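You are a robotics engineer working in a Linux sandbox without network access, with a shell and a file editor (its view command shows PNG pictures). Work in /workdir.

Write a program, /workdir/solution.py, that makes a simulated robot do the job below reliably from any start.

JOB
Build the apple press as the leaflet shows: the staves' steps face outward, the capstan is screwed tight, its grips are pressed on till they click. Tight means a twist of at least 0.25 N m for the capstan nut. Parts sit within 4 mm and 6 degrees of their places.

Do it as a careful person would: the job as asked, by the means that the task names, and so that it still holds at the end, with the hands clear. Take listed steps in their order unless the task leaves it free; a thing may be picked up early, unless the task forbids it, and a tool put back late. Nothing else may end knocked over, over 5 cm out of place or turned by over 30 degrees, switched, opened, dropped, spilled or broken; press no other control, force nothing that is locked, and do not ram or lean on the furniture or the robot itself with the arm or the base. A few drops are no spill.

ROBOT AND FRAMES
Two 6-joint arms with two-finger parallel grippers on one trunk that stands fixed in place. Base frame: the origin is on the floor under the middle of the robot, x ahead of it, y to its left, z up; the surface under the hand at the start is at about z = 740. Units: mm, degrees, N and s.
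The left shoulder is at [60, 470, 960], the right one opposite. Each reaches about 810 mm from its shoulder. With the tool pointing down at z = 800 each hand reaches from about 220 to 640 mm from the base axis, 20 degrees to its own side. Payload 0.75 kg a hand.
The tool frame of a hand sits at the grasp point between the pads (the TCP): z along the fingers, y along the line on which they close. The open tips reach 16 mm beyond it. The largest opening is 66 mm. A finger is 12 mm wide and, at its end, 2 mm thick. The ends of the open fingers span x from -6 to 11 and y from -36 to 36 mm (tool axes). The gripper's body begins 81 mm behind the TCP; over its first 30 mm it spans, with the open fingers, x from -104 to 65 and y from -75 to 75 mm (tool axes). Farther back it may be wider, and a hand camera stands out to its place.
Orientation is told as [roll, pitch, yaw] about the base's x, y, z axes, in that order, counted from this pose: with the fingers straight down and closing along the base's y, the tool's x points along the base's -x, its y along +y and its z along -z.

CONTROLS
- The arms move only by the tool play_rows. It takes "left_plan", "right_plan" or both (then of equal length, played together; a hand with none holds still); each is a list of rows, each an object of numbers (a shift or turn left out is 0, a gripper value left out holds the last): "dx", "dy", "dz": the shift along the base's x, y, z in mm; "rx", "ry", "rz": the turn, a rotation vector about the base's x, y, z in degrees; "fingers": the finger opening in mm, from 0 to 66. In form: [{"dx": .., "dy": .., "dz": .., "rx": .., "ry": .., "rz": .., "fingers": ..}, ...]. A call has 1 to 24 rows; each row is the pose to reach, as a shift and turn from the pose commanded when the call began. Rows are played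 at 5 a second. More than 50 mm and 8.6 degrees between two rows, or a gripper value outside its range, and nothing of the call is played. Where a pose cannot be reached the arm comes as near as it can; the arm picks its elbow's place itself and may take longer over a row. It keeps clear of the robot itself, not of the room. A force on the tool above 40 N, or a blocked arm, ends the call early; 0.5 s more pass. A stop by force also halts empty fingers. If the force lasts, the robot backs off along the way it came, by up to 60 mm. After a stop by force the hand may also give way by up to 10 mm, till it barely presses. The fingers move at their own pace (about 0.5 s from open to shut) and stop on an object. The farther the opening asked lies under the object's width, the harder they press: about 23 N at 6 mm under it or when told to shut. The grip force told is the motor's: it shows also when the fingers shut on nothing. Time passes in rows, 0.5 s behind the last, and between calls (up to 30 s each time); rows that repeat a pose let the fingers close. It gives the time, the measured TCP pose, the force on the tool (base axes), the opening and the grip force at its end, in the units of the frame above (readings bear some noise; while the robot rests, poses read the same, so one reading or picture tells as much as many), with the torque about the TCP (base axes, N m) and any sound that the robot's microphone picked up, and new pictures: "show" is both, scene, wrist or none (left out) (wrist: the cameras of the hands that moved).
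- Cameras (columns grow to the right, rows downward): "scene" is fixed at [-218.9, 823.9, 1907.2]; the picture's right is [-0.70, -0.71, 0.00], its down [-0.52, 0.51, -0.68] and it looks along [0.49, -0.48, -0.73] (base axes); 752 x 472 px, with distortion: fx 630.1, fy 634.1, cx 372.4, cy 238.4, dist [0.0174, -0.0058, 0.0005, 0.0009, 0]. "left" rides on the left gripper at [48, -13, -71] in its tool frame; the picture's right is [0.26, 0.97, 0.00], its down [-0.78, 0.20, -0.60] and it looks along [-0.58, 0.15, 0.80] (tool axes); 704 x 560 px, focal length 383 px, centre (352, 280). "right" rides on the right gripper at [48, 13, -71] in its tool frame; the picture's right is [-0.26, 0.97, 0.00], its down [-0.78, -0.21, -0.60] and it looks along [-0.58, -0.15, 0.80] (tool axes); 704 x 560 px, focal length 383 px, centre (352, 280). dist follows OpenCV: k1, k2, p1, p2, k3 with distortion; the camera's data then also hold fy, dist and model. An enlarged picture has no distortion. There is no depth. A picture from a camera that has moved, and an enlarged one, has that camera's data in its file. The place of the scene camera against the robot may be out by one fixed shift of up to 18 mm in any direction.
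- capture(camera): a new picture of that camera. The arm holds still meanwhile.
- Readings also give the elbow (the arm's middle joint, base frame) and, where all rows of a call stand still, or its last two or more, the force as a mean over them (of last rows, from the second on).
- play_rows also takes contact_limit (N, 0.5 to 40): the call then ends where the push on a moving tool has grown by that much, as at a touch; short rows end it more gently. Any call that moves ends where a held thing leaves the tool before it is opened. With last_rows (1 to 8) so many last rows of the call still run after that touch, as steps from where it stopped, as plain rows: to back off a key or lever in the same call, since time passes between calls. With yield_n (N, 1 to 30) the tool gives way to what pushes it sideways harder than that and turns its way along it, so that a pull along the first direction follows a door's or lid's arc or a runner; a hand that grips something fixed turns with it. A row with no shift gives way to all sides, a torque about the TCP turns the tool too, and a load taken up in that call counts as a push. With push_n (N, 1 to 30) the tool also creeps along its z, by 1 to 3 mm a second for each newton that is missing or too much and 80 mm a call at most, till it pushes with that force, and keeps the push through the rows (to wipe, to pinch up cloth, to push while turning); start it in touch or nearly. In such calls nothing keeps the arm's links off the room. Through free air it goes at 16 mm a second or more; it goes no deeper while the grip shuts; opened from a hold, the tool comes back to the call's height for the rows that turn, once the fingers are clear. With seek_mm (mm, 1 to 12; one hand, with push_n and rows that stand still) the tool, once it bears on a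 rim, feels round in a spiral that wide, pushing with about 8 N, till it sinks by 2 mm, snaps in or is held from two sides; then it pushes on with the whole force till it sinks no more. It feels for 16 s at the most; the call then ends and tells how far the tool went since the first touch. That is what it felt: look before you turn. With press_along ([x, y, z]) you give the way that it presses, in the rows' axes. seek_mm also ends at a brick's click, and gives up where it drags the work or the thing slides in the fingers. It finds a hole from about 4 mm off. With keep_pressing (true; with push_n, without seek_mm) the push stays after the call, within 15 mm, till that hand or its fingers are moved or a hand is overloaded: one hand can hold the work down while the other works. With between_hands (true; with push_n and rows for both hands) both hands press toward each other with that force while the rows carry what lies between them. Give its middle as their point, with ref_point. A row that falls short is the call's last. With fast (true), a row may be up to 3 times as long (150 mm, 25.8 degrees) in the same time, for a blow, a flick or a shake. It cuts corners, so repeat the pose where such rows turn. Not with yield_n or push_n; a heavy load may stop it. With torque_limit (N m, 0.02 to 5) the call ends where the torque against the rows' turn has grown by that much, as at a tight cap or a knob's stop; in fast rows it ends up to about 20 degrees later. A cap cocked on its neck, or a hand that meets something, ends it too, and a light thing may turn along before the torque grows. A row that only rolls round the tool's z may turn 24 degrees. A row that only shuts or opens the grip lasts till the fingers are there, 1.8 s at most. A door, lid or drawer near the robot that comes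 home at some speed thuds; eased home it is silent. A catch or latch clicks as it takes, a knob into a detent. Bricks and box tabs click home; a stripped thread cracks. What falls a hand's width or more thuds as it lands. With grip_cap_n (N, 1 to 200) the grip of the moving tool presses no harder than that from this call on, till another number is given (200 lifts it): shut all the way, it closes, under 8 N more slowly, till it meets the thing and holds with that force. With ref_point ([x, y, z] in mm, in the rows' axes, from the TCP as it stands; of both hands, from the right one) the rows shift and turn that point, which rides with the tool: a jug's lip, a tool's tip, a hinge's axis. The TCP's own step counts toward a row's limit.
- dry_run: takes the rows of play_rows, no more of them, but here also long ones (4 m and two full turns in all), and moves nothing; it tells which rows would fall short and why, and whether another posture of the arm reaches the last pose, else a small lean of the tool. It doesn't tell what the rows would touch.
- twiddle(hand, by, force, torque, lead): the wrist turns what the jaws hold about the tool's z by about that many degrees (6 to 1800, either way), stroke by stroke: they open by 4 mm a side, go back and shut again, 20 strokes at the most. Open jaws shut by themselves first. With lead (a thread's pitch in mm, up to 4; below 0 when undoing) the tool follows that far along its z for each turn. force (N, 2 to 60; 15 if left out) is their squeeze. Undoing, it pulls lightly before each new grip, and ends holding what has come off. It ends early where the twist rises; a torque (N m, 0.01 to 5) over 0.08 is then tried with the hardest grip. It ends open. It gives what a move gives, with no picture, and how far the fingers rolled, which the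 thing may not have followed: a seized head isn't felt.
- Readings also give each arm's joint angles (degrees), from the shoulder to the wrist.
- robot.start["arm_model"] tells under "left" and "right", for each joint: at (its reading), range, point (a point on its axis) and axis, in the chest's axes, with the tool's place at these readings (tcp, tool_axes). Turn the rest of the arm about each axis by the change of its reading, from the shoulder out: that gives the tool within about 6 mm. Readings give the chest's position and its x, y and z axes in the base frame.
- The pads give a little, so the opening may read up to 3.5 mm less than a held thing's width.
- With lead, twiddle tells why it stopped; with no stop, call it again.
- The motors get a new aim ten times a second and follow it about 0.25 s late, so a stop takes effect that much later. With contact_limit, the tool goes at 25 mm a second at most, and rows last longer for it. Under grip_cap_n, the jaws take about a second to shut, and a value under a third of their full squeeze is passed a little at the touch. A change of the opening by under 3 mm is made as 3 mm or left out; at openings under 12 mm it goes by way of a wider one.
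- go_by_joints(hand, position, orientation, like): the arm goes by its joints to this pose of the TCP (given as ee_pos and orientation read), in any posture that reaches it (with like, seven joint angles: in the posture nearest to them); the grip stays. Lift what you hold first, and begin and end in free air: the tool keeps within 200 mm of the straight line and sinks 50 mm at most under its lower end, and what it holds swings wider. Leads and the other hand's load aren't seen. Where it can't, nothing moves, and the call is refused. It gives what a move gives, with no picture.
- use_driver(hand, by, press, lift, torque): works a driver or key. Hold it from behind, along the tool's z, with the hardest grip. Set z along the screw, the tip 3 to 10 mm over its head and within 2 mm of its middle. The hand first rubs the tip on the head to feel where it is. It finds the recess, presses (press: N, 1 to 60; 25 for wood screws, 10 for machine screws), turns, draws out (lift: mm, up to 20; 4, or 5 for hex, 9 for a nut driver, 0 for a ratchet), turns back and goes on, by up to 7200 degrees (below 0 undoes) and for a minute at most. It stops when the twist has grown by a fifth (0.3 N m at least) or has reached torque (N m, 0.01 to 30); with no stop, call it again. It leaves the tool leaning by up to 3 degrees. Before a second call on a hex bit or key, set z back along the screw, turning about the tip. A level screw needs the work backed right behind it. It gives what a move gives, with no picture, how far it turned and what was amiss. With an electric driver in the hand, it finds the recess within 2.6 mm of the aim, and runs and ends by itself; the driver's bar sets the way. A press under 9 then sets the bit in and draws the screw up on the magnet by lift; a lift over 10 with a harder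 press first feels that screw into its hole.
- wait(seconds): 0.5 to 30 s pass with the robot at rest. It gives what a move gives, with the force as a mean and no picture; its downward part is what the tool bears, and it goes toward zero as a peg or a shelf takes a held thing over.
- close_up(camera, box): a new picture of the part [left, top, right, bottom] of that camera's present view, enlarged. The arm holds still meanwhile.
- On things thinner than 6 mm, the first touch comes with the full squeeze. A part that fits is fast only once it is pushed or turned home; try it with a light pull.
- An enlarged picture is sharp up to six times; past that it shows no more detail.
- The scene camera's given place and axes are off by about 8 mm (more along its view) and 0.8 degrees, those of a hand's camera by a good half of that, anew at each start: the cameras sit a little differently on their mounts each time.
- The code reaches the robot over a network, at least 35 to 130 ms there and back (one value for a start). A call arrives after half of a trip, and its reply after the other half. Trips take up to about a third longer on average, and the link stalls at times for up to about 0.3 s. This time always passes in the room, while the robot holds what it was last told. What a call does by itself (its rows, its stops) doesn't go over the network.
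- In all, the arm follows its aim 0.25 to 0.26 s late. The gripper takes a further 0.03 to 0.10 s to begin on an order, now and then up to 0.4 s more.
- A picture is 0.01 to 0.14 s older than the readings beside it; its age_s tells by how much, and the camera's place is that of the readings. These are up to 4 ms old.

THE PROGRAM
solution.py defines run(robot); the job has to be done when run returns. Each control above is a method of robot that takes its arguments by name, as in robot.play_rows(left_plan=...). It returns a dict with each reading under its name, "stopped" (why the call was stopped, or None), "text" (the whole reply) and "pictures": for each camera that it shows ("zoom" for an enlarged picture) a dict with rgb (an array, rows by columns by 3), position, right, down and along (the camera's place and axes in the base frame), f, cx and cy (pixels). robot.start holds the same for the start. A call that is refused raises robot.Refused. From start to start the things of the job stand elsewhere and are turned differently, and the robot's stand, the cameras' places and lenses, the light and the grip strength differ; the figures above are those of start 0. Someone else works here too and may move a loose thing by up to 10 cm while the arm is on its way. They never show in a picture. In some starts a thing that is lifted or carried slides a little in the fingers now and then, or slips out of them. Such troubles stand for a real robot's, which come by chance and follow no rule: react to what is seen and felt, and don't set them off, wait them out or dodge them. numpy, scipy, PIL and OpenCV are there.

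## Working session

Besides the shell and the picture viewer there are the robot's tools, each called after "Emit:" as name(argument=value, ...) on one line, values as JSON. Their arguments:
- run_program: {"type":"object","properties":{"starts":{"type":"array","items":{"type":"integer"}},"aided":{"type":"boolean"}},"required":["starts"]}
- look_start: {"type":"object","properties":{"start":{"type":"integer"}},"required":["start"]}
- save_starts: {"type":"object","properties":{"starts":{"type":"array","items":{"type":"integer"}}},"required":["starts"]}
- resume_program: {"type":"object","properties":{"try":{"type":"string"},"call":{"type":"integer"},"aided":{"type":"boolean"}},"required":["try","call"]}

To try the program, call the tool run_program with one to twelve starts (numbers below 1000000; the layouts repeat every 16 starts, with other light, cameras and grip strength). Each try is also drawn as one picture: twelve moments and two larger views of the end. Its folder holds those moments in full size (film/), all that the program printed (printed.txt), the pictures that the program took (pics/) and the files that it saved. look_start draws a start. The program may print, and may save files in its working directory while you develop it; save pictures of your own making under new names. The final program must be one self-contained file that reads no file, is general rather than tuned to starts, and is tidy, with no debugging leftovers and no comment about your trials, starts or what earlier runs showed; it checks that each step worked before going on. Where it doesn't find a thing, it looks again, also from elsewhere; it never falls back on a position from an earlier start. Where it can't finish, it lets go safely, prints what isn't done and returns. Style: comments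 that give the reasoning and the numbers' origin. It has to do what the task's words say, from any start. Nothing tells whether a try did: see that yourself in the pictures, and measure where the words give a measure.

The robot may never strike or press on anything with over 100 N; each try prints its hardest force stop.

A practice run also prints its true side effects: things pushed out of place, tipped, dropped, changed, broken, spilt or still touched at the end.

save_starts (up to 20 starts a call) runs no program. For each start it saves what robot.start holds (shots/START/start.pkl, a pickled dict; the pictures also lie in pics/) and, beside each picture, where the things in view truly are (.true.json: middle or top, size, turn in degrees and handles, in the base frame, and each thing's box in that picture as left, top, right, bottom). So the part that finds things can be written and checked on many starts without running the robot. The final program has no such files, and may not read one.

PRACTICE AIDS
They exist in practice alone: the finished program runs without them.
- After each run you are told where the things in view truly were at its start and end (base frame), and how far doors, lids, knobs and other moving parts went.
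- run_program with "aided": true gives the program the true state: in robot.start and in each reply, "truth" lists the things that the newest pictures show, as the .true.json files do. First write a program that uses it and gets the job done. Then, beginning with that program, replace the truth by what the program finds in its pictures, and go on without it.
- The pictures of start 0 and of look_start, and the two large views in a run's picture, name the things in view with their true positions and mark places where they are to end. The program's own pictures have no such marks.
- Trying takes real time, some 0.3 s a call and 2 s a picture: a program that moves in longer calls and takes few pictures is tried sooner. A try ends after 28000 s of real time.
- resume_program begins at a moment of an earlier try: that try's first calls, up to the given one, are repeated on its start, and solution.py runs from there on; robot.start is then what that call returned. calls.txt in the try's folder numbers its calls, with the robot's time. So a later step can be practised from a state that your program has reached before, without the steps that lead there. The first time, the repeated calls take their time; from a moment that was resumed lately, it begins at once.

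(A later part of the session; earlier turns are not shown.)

```bash
cd /workdir; cat src/10_math.py src/20_mesh.py src/30_models.py src/35_kinds.py
```

```text
"""Builds the apple press with two soft arms.

The arms' readings are some degrees off, so each arm first calibrates itself on the
bolted-down press base. Parts are then found by colour and measured by fitting edge
models to pictures: on the table, again in the fingers, and once more in their place.
The base lies beyond the reach of an upright hand, so every grasp is planned, leaning
as far as reach demands and checked against a height map of the table.

Lengths are mm. Angles are radians unless written with DEG. Poses are 4x4 matrices.
"""
import copy
import re
from collections import Counter, deque
from contextlib import suppress
from functools import cached_property, lru_cache, partial
from itertools import product

import cv2
import numpy as np
from scipy.optimize import least_squares
from scipy.sparse.csgraph import dijkstra
from scipy.spatial import KDTree
from scipy.spatial.transform import Rotation
from scipy.stats import theilslopes

DEG = np.pi / 180
HANDS = ("left", "right")
UP = np.array([0.0, 0.0, 1.0])
RANDOM = np.random.default_rng(0)


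class Trouble(Exception):
    """A step didn't work; the message says what was seen or felt."""


# ---------------------------------------------------------------- poses

def pose(rotation=np.eye(3), position=(0, 0, 0)):
    """Poses from rotations and positions; like most helpers here it takes stacks too."""
    rotation, position = np.asarray(rotation), np.asarray(position)
    result = np.zeros(np.broadcast_shapes(rotation.shape[:-2], position.shape[:-1]) + (4, 4))
    result[..., :3, :3], result[..., :3, 3], result[..., 3, 3] = rotation, position, 1
    return result


def turn(axis, angle):
    """The pose that turns about the x (0), y (1) or z (2) axis."""
    i, j = (axis + 1) % 3, (axis + 2) % 3
    result = np.zeros(np.shape(angle) + (4, 4))
    result[..., axis, axis] = result[..., 3, 3] = 1
    result[..., i, i] = result[..., j, j] = np.cos(angle)
    result[..., j, i] = np.sin(angle)
    result[..., i, j] = -np.sin(angle)
    return result


def shift(x=0.0, y=0.0, z=0.0):
    return pose(position=np.stack(np.broadcast_arrays(x, y, z), -1))


def inverse(frame):
    back = np.swapaxes(frame[..., :3, :3], -1, -2)
    return pose(back, -(back @ frame[..., :3, 3:])[..., 0])


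def place(frame, points):
    """Points (n, 3) given in a frame, as seen from outside it."""
    return points @ np.swapaxes(frame[..., :3, :3], -1, -2) + frame[..., None, :3, 3]


def nudge(step):
    """The pose for a shift and a rotation vector."""
    step = np.asarray(step, float)
    return pose(Rotation.from_rotvec(step[..., 3:]).as_matrix(), step[..., :3])


def step_of(frame):
    """The shift and rotation vector of a pose: the reverse of nudge."""
    return np.concatenate([frame[..., :3, 3], Rotation.from_matrix(frame[..., :3, :3]).as_rotvec()], -1)


def norm(vectors):
    return np.linalg.norm(vectors, axis=-1)


def unit(vectors):
    return vectors / (norm(vectors)[..., None] + 1e-12)


def dot(a, b):
    return (a * b).sum(-1)


def angle_between(a, b):
    return np.arccos(np.clip(dot(unit(a), unit(b)), -1, 1))


def wrap(angle, period=2 * np.pi):
    return (angle + period / 2) % period - period / 2


def yaw_of(frame):
    return np.arctan2(frame[..., 1, 0], frame[..., 0, 0])


def spread(*sizes):
    """A covariance from standard deviations: three shifts in mm, three turns in degrees."""
    return np.diag((np.array(sizes, float) * [1, 1, 1, DEG, DEG, DEG]) ** 2)


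def respread(covariance, frame):
    """A pose's covariance in its own axes, from one given in the axes that it stands in."""
    axes = np.kron(np.eye(2), frame[:3, :3].T)
    return axes @ covariance @ axes.T


# ---------------------------------------------------------------- shapes

class Shape:
    """A surface of flat four-sided faces, with sample points along its edges.

    Each sample has its place, the edge's direction and the outward normals of the faces
    to the edge's left and right.
    """

    def __init__(self, faces, edges):
        self.faces, self.edges = faces, edges
        self.normals = face_normals(faces)
        corners = faces.reshape(-1, 3)
        self.middle = (corners.min(0) + corners.max(0)) / 2
        self.radius = norm(corners - self.middle).max()

    def __add__(self, other):
        return Shape(np.concatenate([self.faces, other.faces]), np.concatenate([self.edges, other.edges]))

    def moved(self, frame):
        edges = self.edges @ frame[:3, :3].T
        edges[:, 0] += frame[:3, 3]
        return Shape(place(frame, self.faces), edges)

    def mirrored(self):
        """The mirror image in y."""
        return Shape(self.faces[:, ::-1] * [1, -1, 1], self.edges[:, [0, 1, 3, 2]] * [1, -1, 1])

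    def around(self, count):
        """Copies at even steps round the z axis."""
        return sum((self.moved(turn(2, k * 2 * np.pi / count)) for k in range(1, count)), self)

    def without_edges(self, test=lambda points: np.ones(len(points), bool)):
        return Shape(self.faces, self.edges[~test(self.edges[:, 0])])

    def surface(self, spacing):
        """Points all over the surface and their normals, about so far apart."""
        points, normals = [], []
        for (a, b, c, d), normal in zip(self.faces, self.normals):
            u = np.linspace(0, 1, int(max(norm(b - a), norm(c - d)) / spacing) + 2)[:, None, None]
            v = np.linspace(0, 1, int(max(norm(d - a), norm(c - b)) / spacing) + 2)[None, :, None]
            points.append(((a + (b - a) * u) * (1 - v) + (d + (c - d) * u) * v).reshape(-1, 3))
            normals.append(np.tile(normal, (len(points[-1]), 1)))
        points, normals = np.concatenate(points), np.concatenate(normals)
        keep = np.unique(np.round(points / (0.7 * spacing)), axis=0, return_index=True)[1]
        return points[keep], normals[keep]

    def hides(self, eye, points, depth=0.6):
        """Which points lie behind a face, by more than depth, as seen from the eye."""
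        hidden = np.zeros(len(points), bool)
        rays, to_middle = points - eye, self.middle - eye
        along = np.clip(rays @ to_middle / dot(rays, rays), 0, 1)
        near = norm(rays * along[:, None] - to_middle) < self.radius
        if near.any():
            height = dot(self.normals, eye - self.faces[:, 0])
            corners = (self.faces[height > 0] - eye).astype(np.float32)
            rays = rays[near].astype(np.float32)
            through = rays @ self.normals[height > 0].T + height[height > 0] < -depth
            for k in range(4):
                through &= rays @ np.cross(corners[:, k], corners[:, k - 1]).T >= 0
            hidden[near] = through.any(1)
        return hidden


def face_normals(faces):
    return unit(np.cross(faces[..., 2, :] - faces[..., 0, :], faces[..., 3, :] - faces[..., 1, :]))


def loft(rings, spacing=4.0):
    """The skin over rings of corners. Rings run anticlockwise and follow each other upward."""
    rings = np.array(rings, float)
    ahead = np.roll(rings, -1, 1)
    faces = np.stack([rings[:-1], ahead[:-1], ahead[1:], rings[1:]], 2)
    normals = face_normals(faces)
    lines = [(rings[:-1], rings[1:], np.roll(normals, 1, 1), normals),
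             (rings[1:-1], ahead[1:-1], normals[1:], normals[:-1])]
    if np.allclose(rings[0], rings[-1]):
        lines.append((rings[:1], ahead[:1], normals[:1], normals[-1:]))
    edges = []
    for line in lines:
        for start, end, left, right in zip(*(np.reshape(item, (-1, 3)) for item in line)):
            length = norm(end - start)
            if length > 0.5 and left @ right < 0.9999 and norm(left) * norm(right) > 0.5:
                count = int(length / spacing + (0.3 if length < 1.6 and abs(end - start)[2] > 0.1 else 1))
                edges += [(start + (end - start) * (k + 0.5) / count, unit(end - start), left, right)
                          for k in range(count)]
    return Shape(faces[norm(normals) > 0.5], np.array(edges))


def lathe(profile, sides=32, spacing=4.0):
    """A turned shape from (radius, height) pairs. With few sides, radius is to the flats."""
    angles = (np.arange(sides) + 0.5) * 2 * np.pi / sides
    scale = 1 / np.cos(np.pi / sides)
    return loft([np.c_[r * scale * np.cos(angles), r * scale * np.sin(angles), np.full(sides, z)]
                 for r, z in profile], spacing)


def stack(levels, spacing=4.0):
    """A closed shape through level rectangles (x from, x to, y from, y to, z), lowest first."""
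    rings = [np.array([(x0, y0, z), (x1, y0, z), (x1, y1, z), (x0, y1, z)], float) for x0, x1, y0, y1, z in levels]
    return loft([np.tile(rings[0].mean(0), (4, 1))] + rings + [np.tile(rings[-1].mean(0), (4, 1))], spacing)


def box(x0, x1, y0, y1, z0, z1):
    return stack([(x0, x1, y0, y1, z0), (x0, x1, y0, y1, z1)])


def roofs(x0, x1, y0, y1, z):
    """Level rectangles, as many as the arguments hold, to stand for blocks in a height map."""
    x0, x1, y0, y1, z = np.broadcast_arrays(*np.atleast_1d(x0, x1, y0, y1, z))
    return Shape(np.array([(x0, y0, z), (x1, y0, z), (x1, y1, z), (x0, y1, z)], float).transpose(2, 0, 1), np.zeros((0, 4, 3)))


# ---------------------------------------------------------------- the things of the job
# Sizes were measured by laying these shapes over enlarged pictures. Each part's origin
# is the middle of its underside as it sits in the finished press.

BOWL_FLOOR = 52.0  # above the table
SPINDLE_TOP = 119.0  # this and the next above the bowl's floor
SLOT_TOP = 18.0
SLOT_RADIUS = 65.9
STAVE_STEP, STAVE_TOP = 89.0, 105.0
BAR_TOP, PIN_TOP, PIN_RADIUS = 18.3, 34.0, 60.1  # on the capstan nut
NUT_START, NUT_SEAT, PITCH = 114.0, 102.7, 1.8  # the nut's height on the spindle's cone and on the collar, and its fall per turn
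GRIP_TOP = 40.2
RACK_TOP = 19.0


def disc(radius, height, bevel=0.8, bore=7.6):
    """Profile of a ring with bevelled outer edges."""
    return [(bore, 0), (radius - bevel, 0), (radius, bevel), (radius, height - bevel),
            (radius - bevel, height), (bore, height), (bore, 0)]


def base_shape():
    """The press base, from the floor of its bowl: a rim, two eight-sided walls with the slots between, the spindle."""
    def in_corner(points):
        bearing = wrap(np.arctan2(points[:, 1], points[:, 0]), 45 * DEG)
        return (abs(np.sin(bearing)) * norm(points[:, :2]) > 17) & (abs(norm(points[:, :2]) - 69) < 9)

    bowl = lathe([(0, -10), (98.6, -10), (98.6, 15), (97.6, 16), (91.6, 16), (91.6, 0), (0, 0)], 64, 12)
    outer = lathe([(77, 0), (77, SLOT_TOP), (73.6, SLOT_TOP), (71.8, 16), (71.8, 0)], 8, 7)
    inner = lathe([(60, 0), (60, 16), (58.4, SLOT_TOP), (55.8, SLOT_TOP), (55.8, 0)], 8, 7)
    spindle = lathe([(6.9, 0), (6.9, SPINDLE_TOP - 5), (5, SPINDLE_TOP), (0, SPINDLE_TOP)], 32, 7)
    foot = box(60, 122, -12, 12, -BOWL_FLOOR, -40) + box(60, 97, -9, 9, -40, -10)
    spout = box(-136, -95, -7, 7, -37, -2)
    return ((bowl + outer + inner).without_edges(lambda points: in_corner(points) | (points[:, 2] < 14))
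            + spindle + (foot.around(3) + spout).without_edges())


def rack_shape():
    """A plate with four grooves along y, and two tabs that bolt it down."""
    groove = box(6.6, 13.5, -73, 73, 6, RACK_TOP).around(2)
    plate = box(-85, 85, -75, 75, 0, 6) + box(-13, 13, -101, 101, 0, 5).without_edges()
    return sum((groove.moved(shift(x)) for x in (-69, -23, 23, 69)), plate)


def stave_shape():
    """A stave; its step faces along x."""
    return stack([(-5.5, outside, -20, 20, height) for outside, height in
                  ((5.5, 0), (5.5, STAVE_STEP), (1.5, STAVE_STEP), (1.5, 101), (-1.5, STAVE_TOP))], 3.0)


def nut_shape():
    """The capstan nut; its bar lies along x."""
    pin = lathe([(4, BAR_TOP), (4, PIN_TOP - 0.8), (3.2, PIN_TOP), (0, PIN_TOP)], 24, 2.0).moved(shift(PIN_RADIUS))
    bar = box(10, 72.6, -8.1, 8.1, 10, BAR_TOP - 0.2).without_edges(lambda points: points[:, 0] < 16)
    return lathe(disc(14.8, 22, 0.5, 7.4)) + (bar + pin).around(2)


def grip_shape():
    """A grip with its hole down and its tapered, closed end up."""
    return lathe([(0, 17), (4.2, 17), (4.2, 1.3), (5.5, 0), (11.3, 0), (12, 0.7), (11.9, 16.5), (12.8, 33),
                  (12, 35), (7, GRIP_TOP), (0, GRIP_TOP)], 32, 2.0)


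def finger_shape():
    """The finger on the tool's +y side with the jaws shut, in tool axes."""
    return stack([(-19, 19, 8, 24, -81), (-20, 20, 7, 24, -66), (-25, 27, 5.5, 25, -59), (-24.5, 29.5, 4.5, 25, -50),
                  (-20, 19.5, 4, 21.5, -36), (-5, 7.5, 0, 2.3, 16)])


def palm_shape(hand):
    """The rest of a hand: the jaws' rail, the motor and wrist, the camera, and the box on its back."""
    lens = box(-9, 9, -9, 9, -19, -1).moved(camera_mount(hand))
    back = box(-23, 23, -22, 22, -13, 13).moved(shift(-81, 0, -118) @ turn(1, 25 * DEG))
    return (box(-20, 20, -75, 75, -102, -79) + box(-28, 28, -28, 28, -215, -102) + lens + back
            + box(-60, -28, -20, 20, -140, -118) + box(20, 52, -18, 18, -100, -84))


def camera_mount(hand):
    """The camera's stated place: 50 mm off the tool's axis, 14.8 degrees round it, tipped in by 36.6."""
    return (turn(2, (-14.8 if hand == "left" else 14.8) * DEG) @ shift(50, 0, -71)
            @ turn(1, -36.6 * DEG) @ turn(2, 90 * DEG))


BASE, RACK = base_shape(), rack_shape()
RACK_PLACES = np.array([shift(x, y, 6) for x in (-69, -23, 23, 69) for y in (-40, 40)])
FINGERS = (finger_shape(), finger_shape().mirrored())


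# ---------------------------------------------------------------- kinds of parts

TOOL_DOWN = np.diag([-1.0, 1, -1, 1])
ROUND = 24  # a round part counts as having this many like sides
LEANS = np.arange(-70, 71, 10) * DEG
UPRIGHT = np.eye(4)
MAP_STEP = 3.0
TIP = np.array([1.25, 0, 16])  # between the fingers' ends, in tool axes
PAD = TIP - [0, 0, 4]


class Kind:
    """A kind of part: how it looks, how it may lie and where it may then be pinched.

    Each way of lying, the usual one first, is the part's pose on a table and a list of
    pinches. A pinch is (x, y, z) of the point between the pads, the bearing in degrees of
    the line on which they close, counted from y, and the part's width there.
    """

    def __init__(self, name, shape, paint, sides, mass, *ways):
        self.name, self.shape, self.paint, self.sides, self.mass, self.ways = name, shape, paint, sides, mass, ways
        self.rests = np.array([rest for rest, _ in ways])
        self.likes = turn(2, np.arange(sides) * 2 * np.pi / sides)
        self.points, self.normals = shape.surface(5.0)
        self.skin = KDTree(shape.surface(1.5)[0])
        # Half turns about its middle leave it in much the same space. Those that don't leave it looking the same are its flips.
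        self.halves = shift(*shape.middle) @ np.array([turn(axis, np.pi) for axis in range(3)]) @ shift(*-shape.middle)
        self.reversible = self.skin.query(place(self.halves[0], self.points))[0].max() < 1.5
        self.flips = np.r_[[UPRIGHT], self.halves[:0 if self.reversible else 3 if sides == 1 else 1]]

    def plain(self, frame):
        """Of the poses in which the part looks just the same, the one that is most like its ways of lying."""
        if self.reversible and frame[2, 2] < 0:
            frame = frame @ self.halves[0]
        if self.sides == ROUND:
            return frame @ turn(2, np.arctan2(-frame[2, 1], -frame[2, 0]))
        return frame @ self.likes[(self.rests[:, 2, :3] @ (frame[2, :3] @ self.likes[:, :3, :3]).T).max(0).argmax()]

    def astray(self, frame, places):
        """How far the part lies at its worst from each of some places; a round part's spin doesn't count."""
        marks = self.points if self.sides < ROUND else self.shape.middle + np.outer([-1, 1], UP) * self.shape.radius
        return norm(place(frame, marks) - place(places, marks)).max(-1)

    def is_level(self, frame):
        return angle_between(self.rests[:, 2, :3], frame[2, :3]).min() < 3 * DEG

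    def levelled(self, frame, height):
        """The most like pose in which the part lies on a level floor."""
        rest = self.rests[angle_between(self.rests[:, 2, :3], frame[2, :3]).argmin()]
        level = turn(2, yaw_of(frame @ inverse(rest))) @ rest
        return shift(*((frame - level) @ np.r_[self.shape.middle, 1])[:2], height) @ level

    @cached_property
    def grasps(self):
        """Tool poses in the part's frame, each pinch leaning by steps about its line; the widths; and a cost for the risky ones.

        A leaning finger bites with its lower corner, so that it reaches about 5 mm under the pinch at any lean.
        A heavy part that is held far from its middle may sag in the fingers, or more easily swing about their closing line.
        """
        corner, middle = shift(3 * np.clip(LEANS / (20 * DEG), -1, 1)), self.shape.middle[None]
        frames, widths, costs = [], [], []
        for rest, pinches in self.ways:
            for x, y, z, bearing, width in pinches:
                pinch = inverse(rest) @ shift(x, y, z) @ turn(2, bearing * DEG)
                frames.append(pinch @ TOOL_DOWN @ turn(1, LEANS) @ corner @ shift(*-PAD))
                widths.append(width)
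                costs.append(0.6 * (rest is not self.ways[0][0]) + (self.mass * place(inverse(pinch), middle)[0]) ** 2 @ [0.16, 0.04, 0])
        return np.concatenate(frames), np.repeat(widths, len(LEANS)), np.repeat(costs - min(costs), len(LEANS))

    @cached_property
    def footprints(self):
        """Per way of lying, the height of its upper side and its pattern from above at each yaw."""
        result = []
        for rest in self.rests:
            upper = place(rest, self.points[self.normals @ rest[2, :3] > 0.5])
            period = 2 * np.pi / self.sides if rest[2, 2] > 0.9 else 2 * np.pi
            yaws = np.arange(0, period, 8 / self.shape.radius if period > 0.3 else 1)
            result.append((np.median(upper[:, 2]), [(frame, self.pattern(frame)) for frame in turn(2, yaws) @ rest]))
        return result

    def pattern(self, frame):
        """A filter that gives the mean over the part, less half the mean over a band around it."""
        half = int(self.shape.radius / MAP_STEP) + 5
        fine = np.zeros((4 * (2 * half + 1),) * 2, np.uint8)
        for face in place(frame, self.shape.faces)[..., 1::-1]:
            cv2.fillConvexPoly(fine, np.round(4 * (face / MAP_STEP + half) + 1.5).astype(np.int32), 1)
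        distance = cv2.distanceTransform(1 - fine, cv2.DIST_L2, 3) * MAP_STEP / 4
        inside, band = distance == 0, (distance > 4) & (distance < 11)
        return 16 * cv2.resize(inside / inside.sum() - 0.5 * band / band.sum(), None, fx=0.25, fy=0.25,
                               interpolation=cv2.INTER_AREA)


def lying(height, middle, tip=90):
    """A part tipped over about y, with a point of its axis at a height above the origin."""
    return shift(z=height) @ turn(1, tip * DEG) @ shift(z=-middle)


STRAINER = Kind("strainer plate", lathe([(7.6, 0), (53, 0), (53, 2), (14.2, 2)] + disc(14.2, 14, 0.4)[3:]),
                "steel", ROUND, 0.05, (UPRIGHT, [(0, 0, 9.5, 0, 28.4)]))
BOARD = Kind("pressing board", lathe(disc(53, 16)[:5] + [(20, 16)] + disc(20, 28)[3:]),
             "pale wood", ROUND, 0.1, (UPRIGHT, [(0, 0, 23.5, 0, 40)]))
SPACER = Kind("spacer block", lathe(disc(26, 26)), "dark wood", ROUND, 0.04,
              (UPRIGHT, [(0, 0, 14, 0, 52)]), (lying(26, 13), [(0, 0, 24, 0, 52)]))
COLLAR = Kind("thrust collar", lathe(disc(19, 9)), "brass", ROUND, 0.04, (UPRIGHT, [(0, 0, 7.3, 0, 38)]))
STAVE = Kind("stave", stave_shape(), "dark wood", 1, 0.03,
             (UPRIGHT, [(x, y, z, bearing, width) for x, z, width in ((-2, 96.5, 7), (0, 80, 11))
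                        for y in (-11, 0, 11) for bearing in (90, 270)]
              + [(x, 0, z, bearing, 40) for x, z in ((-2, 96), (0, 80)) for bearing in (0, 180)]),
             *[(lying(height, 52) @ turn(2, roll * DEG), [(x, 0, z, bearing, width) for x in along for bearing in (0, 180)])
               for height, along, z, width, rolls in ((5.5, (-34, 0, 24, 40), 7.3, 40, (0, 180)), (20, (-34, 0, 26), 30, 11, (90, 270)))
               for roll in rolls])
HOOP = Kind("basket hoop", lathe([(69.3, 0), (72.5, 0), (72.5, 16), (69.3, 16), (68.3, 15), (68.3, 1), (69.3, 0)], 8),
            "iron", 8, 0.08, (UPRIGHT, [(70.4, y, 12, bearing, 4.2) for y in (-14, 0, 14) for bearing in (90, 270)]))
NUT = Kind("capstan nut", nut_shape(), "red", 2, 0.08,
           (UPRIGHT, [(0, 0, 14, bearing, 29.6) for bearing in (-25, -12, 0, 12, 25)]
            + [(x, 0, 12, 0, 16.2) for x in (26, 40)]
            + [(PIN_RADIUS, 0, 27.5, side * bearing, 8) for bearing in range(60, 121, 15) for side in (1, -1)]),
           (lying(14.8, 11) @ turn(2, 90 * DEG), [(16, y, 14.8, 0, 8) for y in (-PIN_RADIUS, PIN_RADIUS)]
            + [(x, y, z, bearing, width) for x, y, z, width in ((0, 0, 23, 22), (3, -35, 16, 8.1), (3, 35, 16, 8.1))
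               for bearing in (90, 270)]))
GRIP = Kind("capstan grip", grip_shape(), "black", ROUND, 0.015,
            (lying(12.4, 20, 88), [(5, 0, 12, 0, 25), (0, 0, 13, 90, 40)]), (UPRIGHT, [(0, 0, 26, 0, 25)]))
FULL_RACK = Kind("stave rack", sum((STAVE.shape.moved(frame) for frame in RACK_PLACES), RACK), "any wood", 1, 0, (UPRIGHT, []))
PAINT_OF = {BASE: "red", **{kind.shape: kind.paint for kind in (STRAINER, HOOP, COLLAR, NUT, GRIP)}}  # all else is wooden
```

```bash
cd /workdir; cat src/40_vision.py src/45_search.py
```

```text
# ---------------------------------------------------------------- pictures

# Each paint's colour less the table's, which takes out the light and the camera's cast, and
# how widely it scatters: red over green, blue over green, brightness.
PAINTS = {"table": ((0, 0, -0.2), (0.06, 0.06, 0.45)),
          "steel": ((0.27, -0.25, 0.35), (0.07, 0.08, 0.4)),
          "iron": ((0.22, -0.15, -0.2), (0.055, 0.07, 0.4)),
          "black": ((0.33, -0.27, -1.35), (0.11, 0.11, 0.42)),
          "pale wood": ((0.51, -0.62, 0.05), (0.09, 0.11, 0.4)),
          "dark wood": ((0.61, -0.6, -0.55), (0.12, 0.15, 0.5)),
          "any wood": ((0.56, -0.66, -0.5), (0.14, 0.17, 0.8)),
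          "brass": ((0.52, -1.15, -0.1), (0.15, 0.24, 0.7)),
          "red": ((1.25, -0.38, -0.6), (0.24, 0.14, 0.6))}


class Image:
    """The colours of a picture, at half its size."""

    def __init__(self, rgb):
        self.rgb = rgb
        # Red over green, blue over green and brightness, all as logarithms; shade leaves the first two alone.
        red, green, blue = cv2.split(np.log(cv2.pyrDown(rgb.astype(np.float32)) + 6))
        self.colour = cv2.merge([red - green, blue - green, (red + green + blue) / 3])
        # The table is the one blue thing in view.
        colours = self.colour[::2, ::2].reshape(-1, 3)
        colours = colours[colours[:, 2] >= min(3.9, colours[:, 2].max())]
        blueness = colours[:, 1] - colours[:, 0]
        self.table_colour = np.median(colours[blueness > np.quantile(blueness, 0.95) - 0.15], 0)

    def colours(self, pixels):
        return sample(self.colour, pixels / 2)

    def suits(self, paint, pixels):
        """How well the colour at these pixels suits a paint, from 0 to 1."""
        mean, scatter = PAINTS[paint]
        return np.clip(2.8 - norm((self.colours(pixels) - self.table_colour - mean) / scatter), 0, 1)

    def painted(self, paint, pixels):
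        """The same, but anything other than the table's colour counts half for a part, since a glint hides any paint."""
        table = self.suits("table", pixels)
        return table if paint == "table" else np.maximum(self.suits(paint, pixels), 0.5 - 0.5 * table)


class Edges:
    """The edges in an image."""

    DIRECTIONS = 12

    def __init__(self, image):
        # The root of the colour, in which grain is as strong in light as in shade.
        self.tone = np.sqrt(cv2.GaussianBlur(image.rgb.astype(np.float32), (0, 0), 0.8) + 15) / 5
        slopes = [cv2.Sobel(self.tone, -1, *order, scale=1 / 8) for order in ((1, 0), (0, 1))]
        steepest = np.argmax(slopes[0] ** 2 + slopes[1] ** 2, 2)[..., None]
        across, down = (np.take_along_axis(slope, steepest, 2)[..., 0] for slope in slopes)
        # The least slope that stands out of the grain.
        self.faint = max(0.008, 4 * float(np.quantile(np.hypot(across, down)[::4, ::4], 0.3)))
        whole = ((slope * 2e4).clip(-3e4, 3e4).astype(np.int16) for slope in (across, down))
        self.found = cv2.Canny(*whole, 2e4 * self.faint, 3.5e4 * self.faint, L2gradient=True) > 0
        self.headings = np.arctan2(down[self.found], across[self.found])

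    def distances(self, period, wanted=True):
        """Quarter pixels to the nearest wanted edge, per direction in which it brightens; with a period of half a turn, either way."""
        maps = []
        for heading in np.arange(0, period - 0.01, 2 * np.pi / self.DIRECTIONS):
            empty = np.ones(self.found.shape, bool)
            empty[self.found] = abs(wrap(self.headings - heading, period)) > 24 * DEG
            empty = (empty | np.logical_not(wanted)).astype(np.uint8)
            maps.append((cv2.distanceTransform(empty, cv2.DIST_L2, 3).clip(0, 63) * 4).astype(np.uint8))
        return np.array(maps)

    @cached_property
    def directed(self):
        return self.distances(2 * np.pi)


edges_of = lru_cache(5)(Edges)  # they take much memory, so only the latest are kept


class Picture:
    """A camera's picture, with the camera's pose and what else stood in its view."""

    def __init__(self, data, frame, occluders=()):
        self.image, self.focal = Image(data["rgb"]), data["f"]
        # The given centre counts from the picture's corner, array indices from a pixel's middle.
        self.centre = np.array([data["cx"], data["cy"]]) - 0.5
        self.size = np.array(data["rgb"].shape[1::-1])
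        self.frame, self.occluders = frame, list(occluders)

    @property
    def eye(self):
        return self.frame[:3, 3]

    def covered(self, things):
        """The same picture, with more things known to stand in it."""
        picture = copy.copy(self)
        picture.occluders = self.occluders + list(things)
        if "clear" in vars(self):
            picture.clear = self.clear & self.outside(things)
        return picture

    @cached_property
    def clear(self):
        return self.outside(self.occluders)

    def outside(self, things):
        """A mask of the pixels that lie well clear of these things."""
        mask = np.ones(self.size[::-1], np.uint8)
        for shape, frame in things:
            local = place(inverse(self.frame) @ frame, shape.faces)
            facing = (dot(face_normals(local), local[:, 0]) < 0) & (local[..., 2].min(1) > 1)
            for face in self.pixels(local[facing]).clip(-2e4, 2e4).round().astype(np.int32):
                cv2.fillConvexPoly(mask, face, 0)
        return cv2.erode(mask, np.ones((7, 7), np.uint8), borderValue=0)

    def pixels(self, local):
        return self.centre + self.focal * local[..., :2] / np.maximum(local[..., 2:], 1)

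    def project(self, points):
        return self.pixels(place(inverse(self.frame), points))

    def holds(self, pixels, margin=2):
        return ((pixels >= margin) & (pixels <= self.size - 1 - margin)).all(-1)

    def sees(self, points):
        seen = self.holds(self.project(points))
        for shape, frame in self.occluders:
            back = inverse(frame)
            seen[seen] = ~shape.hides(place(back, self.frame[None, :3, 3])[0], place(back, points[seen]))
        return seen


def sample(image, pixels):
    """An image's values at a two-dimensional array of pixels."""
    pixels = pixels.astype(np.float32)
    return cv2.remap(image, pixels[..., 0], pixels[..., 1], cv2.INTER_LINEAR, borderMode=cv2.BORDER_REPLICATE)


# ---------------------------------------------------------------- fitting a shape to pictures

class Outline:
    """The edge samples of a shape that a picture should show when the shape is at a pose."""

    def __init__(self, picture, shape, frame, lit_from_above=False):
        self.picture = picture
        eye = place(inverse(frame), picture.frame[None, :3, 3])[0]
        points, tangents, left, right = shape.edges.transpose(1, 0, 2)
        toward = unit(eye - points)
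        left_seen, right_seen = dot(left, toward) > 0, dot(right, toward) > 0
        convex = dot(np.cross(left, right), tangents) > 0
        contour = (left_seen != right_seen) & convex
        crease = left_seen & right_seen & convex & (dot(left, right) < 0.85)
        # Between faces of one paint the one that looks up more is the brighter, and an
        # upward face is brighter than the hollow behind it.
        lift = np.where(left_seen, left[:, 2], 0.3) - np.where(right_seen, right[:, 2], 0.3)
        sign = np.sign(lift) * (abs(lift) > 0.25) * lit_from_above
        if lit_from_above:
            crease &= abs(lift) > 0.6
        keep = (contour | crease) & (abs(dot(tangents, toward)) < 0.97)
        keep[keep] = picture.sees(place(frame, points[keep]))
        keep[keep] = ~shape.hides(eye, points[keep], 0.2)
        self.points, self.tangents, self.sign = points[keep], tangents[keep], sign[keep]
        self.contour = contour[keep]

    def project(self, frames, chosen=slice(None)):
        """Camera coordinates, pixels and the pixel direction to each edge's left."""
        to_camera = inverse(self.picture.frame) @ frames
        local = place(to_camera, self.points[chosen])
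        heading = self.tangents[chosen] @ np.swapaxes(to_camera[..., :3, :3], -1, -2)
        along = unit(heading[..., :2] * local[..., 2:] - local[..., :2] * heading[..., 2:])
        return local, self.picture.pixels(local), along[..., ::-1] * [1, -1]

    def rough_scores(self, frames, slack):
        """For many poses, the number of samples with a like edge within slack mm."""
        picture, stride = self.picture, len(self.points) // 140 + 1
        chosen = slice(RANDOM.integers(stride), None, stride)
        local, pixels, normals = self.project(frames, chosen)
        sign, count, maps = self.sign[chosen], Edges.DIRECTIONS, edges_of(picture.image).directed
        heading = np.arctan2(normals[..., 1], normals[..., 0]) + np.pi * (sign < 0)
        layer = np.round(heading * count / (2 * np.pi)).astype(int)
        column, row = np.moveaxis(np.round(pixels.clip(0, picture.size - 1)).astype(int), -1, 0)
        distance = np.minimum(maps[layer % count, row, column], maps[(layer + count // 2 * (sign == 0)) % count, row, column])
        near = np.maximum(1 - distance / 4 / np.clip(slack * picture.focal / local[..., 2], 1.5, 60), 0)
        return stride * np.where(picture.holds(pixels, 0), near, 0.3).sum(-1)

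    def match(self, frame, slack):
        """Per sample: the gap in mm to the best edge within slack mm, its weight, and how a pose step closes it."""
        picture, edges = self.picture, edges_of(self.picture.image)
        local, pixels, normals = self.project(frame)
        scale = picture.focal / local[:, 2]
        reach = np.clip(slack * scale, 1.8, 30)
        offsets = np.arange(-np.ceil(reach.max()) - 1.5, np.ceil(reach.max()) + 1.6, 0.5)
        line = pixels[:, None] + normals[:, None] * offsets[:, None]
        beside = normals[:, None, ::-1] * [1.6, -1.6]
        profile = sum(sample(edges.tone, line + k * beside) for k in range(-2, 3)) / 5
        change = profile[:, 2:] - profile[:, :-2]
        slope = np.where(self.sign[:, None] == 0, abs(change).max(2), (change * self.sign[:, None, None]).max(2))
        before, slope, after, offsets = slope[:, :-2], slope[:, 1:-1], slope[:, 2:], offsets[2:-2]
        faint = 0.014 + 0.3 * edges.faint  # the wood's figure, and what the mean along the edge leaves of the grain
        strength = np.maximum(slope - faint, 0)
        strength = strength / (strength + 2 * faint) * ((slope >= before) & (slope > after))
        best = np.argmax(strength * np.maximum(1 - (offsets / (1.2 * reach[:, None])) ** 2, 0), 1)
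        rows = np.arange(len(best))
        # In the tone a strong edge lies toward its dark side, so it is placed by the light itself.
        light = profile[rows[:, None], best[:, None] + np.arange(5), abs(change[rows, best + 1]).argmax(1)[:, None]] ** 3
        (a, b, c), weight = abs(light[:, 2:] - light[:, :-2]).T, strength[rows, best]
        gap = offsets[best] + np.clip(0.25 * (a - c) / np.minimum(a - 2 * b + c, -0.05 * b - 1e-9), -0.9, 0.9)
        pull = np.c_[normals, -dot(normals, local[:, :2]) / local[:, 2]] @ picture.frame[:3, :3].T @ frame[:3, :3]
        weight = weight * (abs(gap) < 1.2 * reach) * picture.holds(pixels)
        return gap / scale, weight, np.c_[pull, np.cross(self.points, pull)], 1 / scale


class Fit:
    """A fitted pose, its covariance, and how many of the samples in view found their edge."""

    def __init__(self, frame, covariance, found, count):
        self.frame, self.covariance, self.found, self.count = frame, covariance, found, count
        self.share = found / max(count, 1)
        self.surplus = found - 0.3 * count  # over chance; unlike the share, it doesn't favour a pose that shows fewer edges


def refine(shape, pictures, frame, guess, doubt, slacks=(1.5, 1.0, 0.6, 0.6), lit_from_above=False):
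    """Gauss-Newton on the gaps between a shape's edges and the pictures', held to a guess by its doubt."""
    prior = np.linalg.inv(doubt)
    outlines = [Outline(picture, shape, frame, lit_from_above) for picture in pictures]
    outlines = [outline for outline in outlines if len(outline.points)]
    if not outlines:
        return Fit(guess, doubt, 0, 0)
    for slack in slacks:
        gap, weight, pull, pixel = (np.concatenate(item) for item in zip(*(o.match(frame, slack) for o in outlines)))
        # An edge is placed to half a pixel, a model's edge to some 0.15 mm.
        noise = np.hypot(0.5 * pixel, 0.15)
        away, step = step_of(inverse(guess) @ frame), np.zeros(6)
        for _ in range(4):
            trust = weight / (1 + ((gap - pull @ step) / np.maximum(noise, slack / 3)) ** 2) ** 2
            # Neighbouring samples share their errors, so each counts as a quarter.
            weighted = pull.T * (trust / noise ** 2 / 4)
            information = weighted @ pull + prior
            step = np.linalg.solve(information, weighted @ gap - prior @ away)
        frame = frame @ nudge(step)
    found = (np.minimum(2 * weight, 1) * np.exp(-0.5 * ((gap - pull @ step) / (1.5 * noise)) ** 2)).sum()
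    return Fit(frame, np.linalg.inv(information), found, len(gap))


def fit_shape(shape, pictures, guess, doubt, lit_from_above=False, tries=1200):
    """The pose that suits the pictures best, among those that the guess and its doubt allow.

    Poses drawn from the doubt are scored, and the best few bred with ever less spread and
    slack; those that still differ are refined.
    """
    root = np.linalg.cholesky(doubt)
    sway = np.sqrt(np.trace(doubt[:3, :3]) + np.trace(doubt[3:, 3:]) * shape.radius ** 2 / 3)
    best, width = np.zeros((1, 6)), 1.2
    while sway * width > 0.8:
        draws = np.r_[best, best[RANDOM.integers(len(best), size=tries)] + width * RANDOM.normal(size=(tries, 6))]
        outlines = [Outline(picture, shape, guess @ nudge(root @ best[0]), lit_from_above) for picture in pictures]
        frames = guess @ nudge(draws @ root.T)
        scores = sum(outline.rough_scores(frames, max(1.0, sway * width / 2.5)) for outline in outlines)
        scores = scores * (1 - 0.002 * dot(draws, draws))
        best, width = distinct(draws[np.argsort(-scores)], width / 2, 24), width * 0.55
    fits = [refine(shape, pictures, guess @ nudge(root @ draw), guess, doubt, lit_from_above=lit_from_above)
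            for draw in np.r_[distinct(best, 1.0 / sway, 4), np.zeros((1, 6))]]
    return max(fits, key=lambda fit: fit.found * np.sqrt(fit.share))


def distinct(ranked, apart, count):
    """The first few of ranked points that lie apart from each other."""
    chosen = []
    while len(ranked) and len(chosen) < count:
        chosen.append(ranked[0])
        ranked = ranked[norm(ranked - ranked[0]) > apart]
    return np.array(chosen)


# ---------------------------------------------------------------- finding things by their paint

CLEAR_LEAD = 10.0  # in edge samples: a wrong flip of a stave leads by 3 at most in a picture, the right one by about 18


def level_grid(low, high, height, step=MAP_STEP):
    x, y = np.meshgrid(np.arange(low[0], high[0], step), np.arange(low[1], high[1], step), indexing="ij")
    return np.stack([x, y, np.full(x.shape, height)], -1)


def paint_map(pictures, paint, grid):
    """Per picture and point of a grid, whether it has the paint there, and how good its view is."""
    painted, view = np.zeros((2, len(pictures)) + grid.shape[:2], np.float32)
    for k, picture in enumerate(pictures):
        pixels, rays = picture.project(grid), picture.eye - grid
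        view[k] = sample(picture.clear, pixels) * unit(rays)[..., 2] ** 2 * (400 / norm(rays)) ** 2
        painted[k] = picture.image.painted(paint, pixels)
    return painted, view


def paint_share(kind, picture, frame, paint=None):
    """The share of a part's visible surface that has a paint, or its own, and the share of its near side that is visible."""
    points = place(frame, kind.points)
    eye = picture.eye
    facing = dot(kind.normals @ frame[:3, :3].T, unit(eye - points))
    points, facing = points[facing > 0.2], facing[facing > 0.2]
    seen = picture.sees(points)
    if not seen.any():
        return 0.0, 0.0
    painted = picture.image.painted(paint or kind.paint, picture.project(points[seen])[None])[0]
    return np.average(painted, weights=facing[seen]), facing[seen].sum() / facing.sum()


def candidates(kind, pictures, low, high, relief, count):
    """The poses on the table, likeliest first, at which the pictures show a patch of a kind's paint and outline."""
    found, table = [], relief.table
    for level, patterns in kind.footprints:
        grid = level_grid(low, high, table + level)
        painted, view = paint_map(pictures, kind.paint, grid)
        evidence = (((2 * painted - 1) * view).sum(0) - 0.02) / (view.sum(0) + 0.05)  # what no picture shows counts against
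        scores = np.array([cv2.filter2D(evidence, -1, pattern, borderType=cv2.BORDER_CONSTANT) for _, pattern in patterns])
        best = scores.max(0) * ~relief.tall(grid)  # the leaflet has pictures of the parts
        for _ in range(count):
            cell = np.unravel_index(best.argmax(), best.shape)
            found.append((best[cell], shift(*grid[cell][:2], table) @ patterns[scores[:, cell[0], cell[1]].argmax()][0]))
            best[norm(grid - grid[cell]) < max(0.5 * kind.shape.radius, 20)] = 0
    return [frame for score, frame in sorted(found, key=lambda item: -item[0]) if score > 0.4]


def resting_doubt(kind, frame, sideways, yaw):
    """The doubt of a part at rest; an upright round one has no yaw to find."""
    spins, tilt = kind.sides == ROUND and abs(frame[2, 2]) > 0.9, 0.4 if kind.is_level(frame) else 2.0
    return respread(spread(sideways, sideways, 1.5, tilt, tilt, 0.1 if spins else yaw), frame)


def reversed_pose(kind, frame):
    """The same place with the part turned end for end about the vertical."""
    middle = place(frame, kind.shape.middle[None])[0]
    return shift(*middle) @ turn(2, np.pi) @ shift(*-middle) @ frame


def measure(kind, pictures, frame, sideways, yaw, visible=0.4):
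    """A resting part's fit in the picture that shows it best, or None if it isn't there.

    It is tried both ways round where that matters. True parts find over half of their
    edges, chance matches about a third.
    """
    middle = place(frame, kind.shape.middle[None])[0]
    views = [(paint_share(kind, picture, frame)[1], picture) for picture in pictures]
    views = sorted((view for view in views if view[0] > visible), key=lambda view: norm(view[1].eye - middle) / view[0] ** 2)
    guesses = [frame] if kind.sides > 1 and abs(frame[2, 2]) > 0.9 else [frame, reversed_pose(kind, frame)]
    for _, picture in views[:3]:
        fits = [fit_shape(kind.shape, [picture], guess, resting_doubt(kind, guess, sideways, yaw)) for guess in guesses]
        fit = fits[-1] if fits[-1].surplus > fits[0].surplus + CLEAR_LEAD else fits[0]
        if fit.share > 0.47 and paint_share(kind, picture, fit.frame)[0] > 0.45:
            return fit
    return None
```

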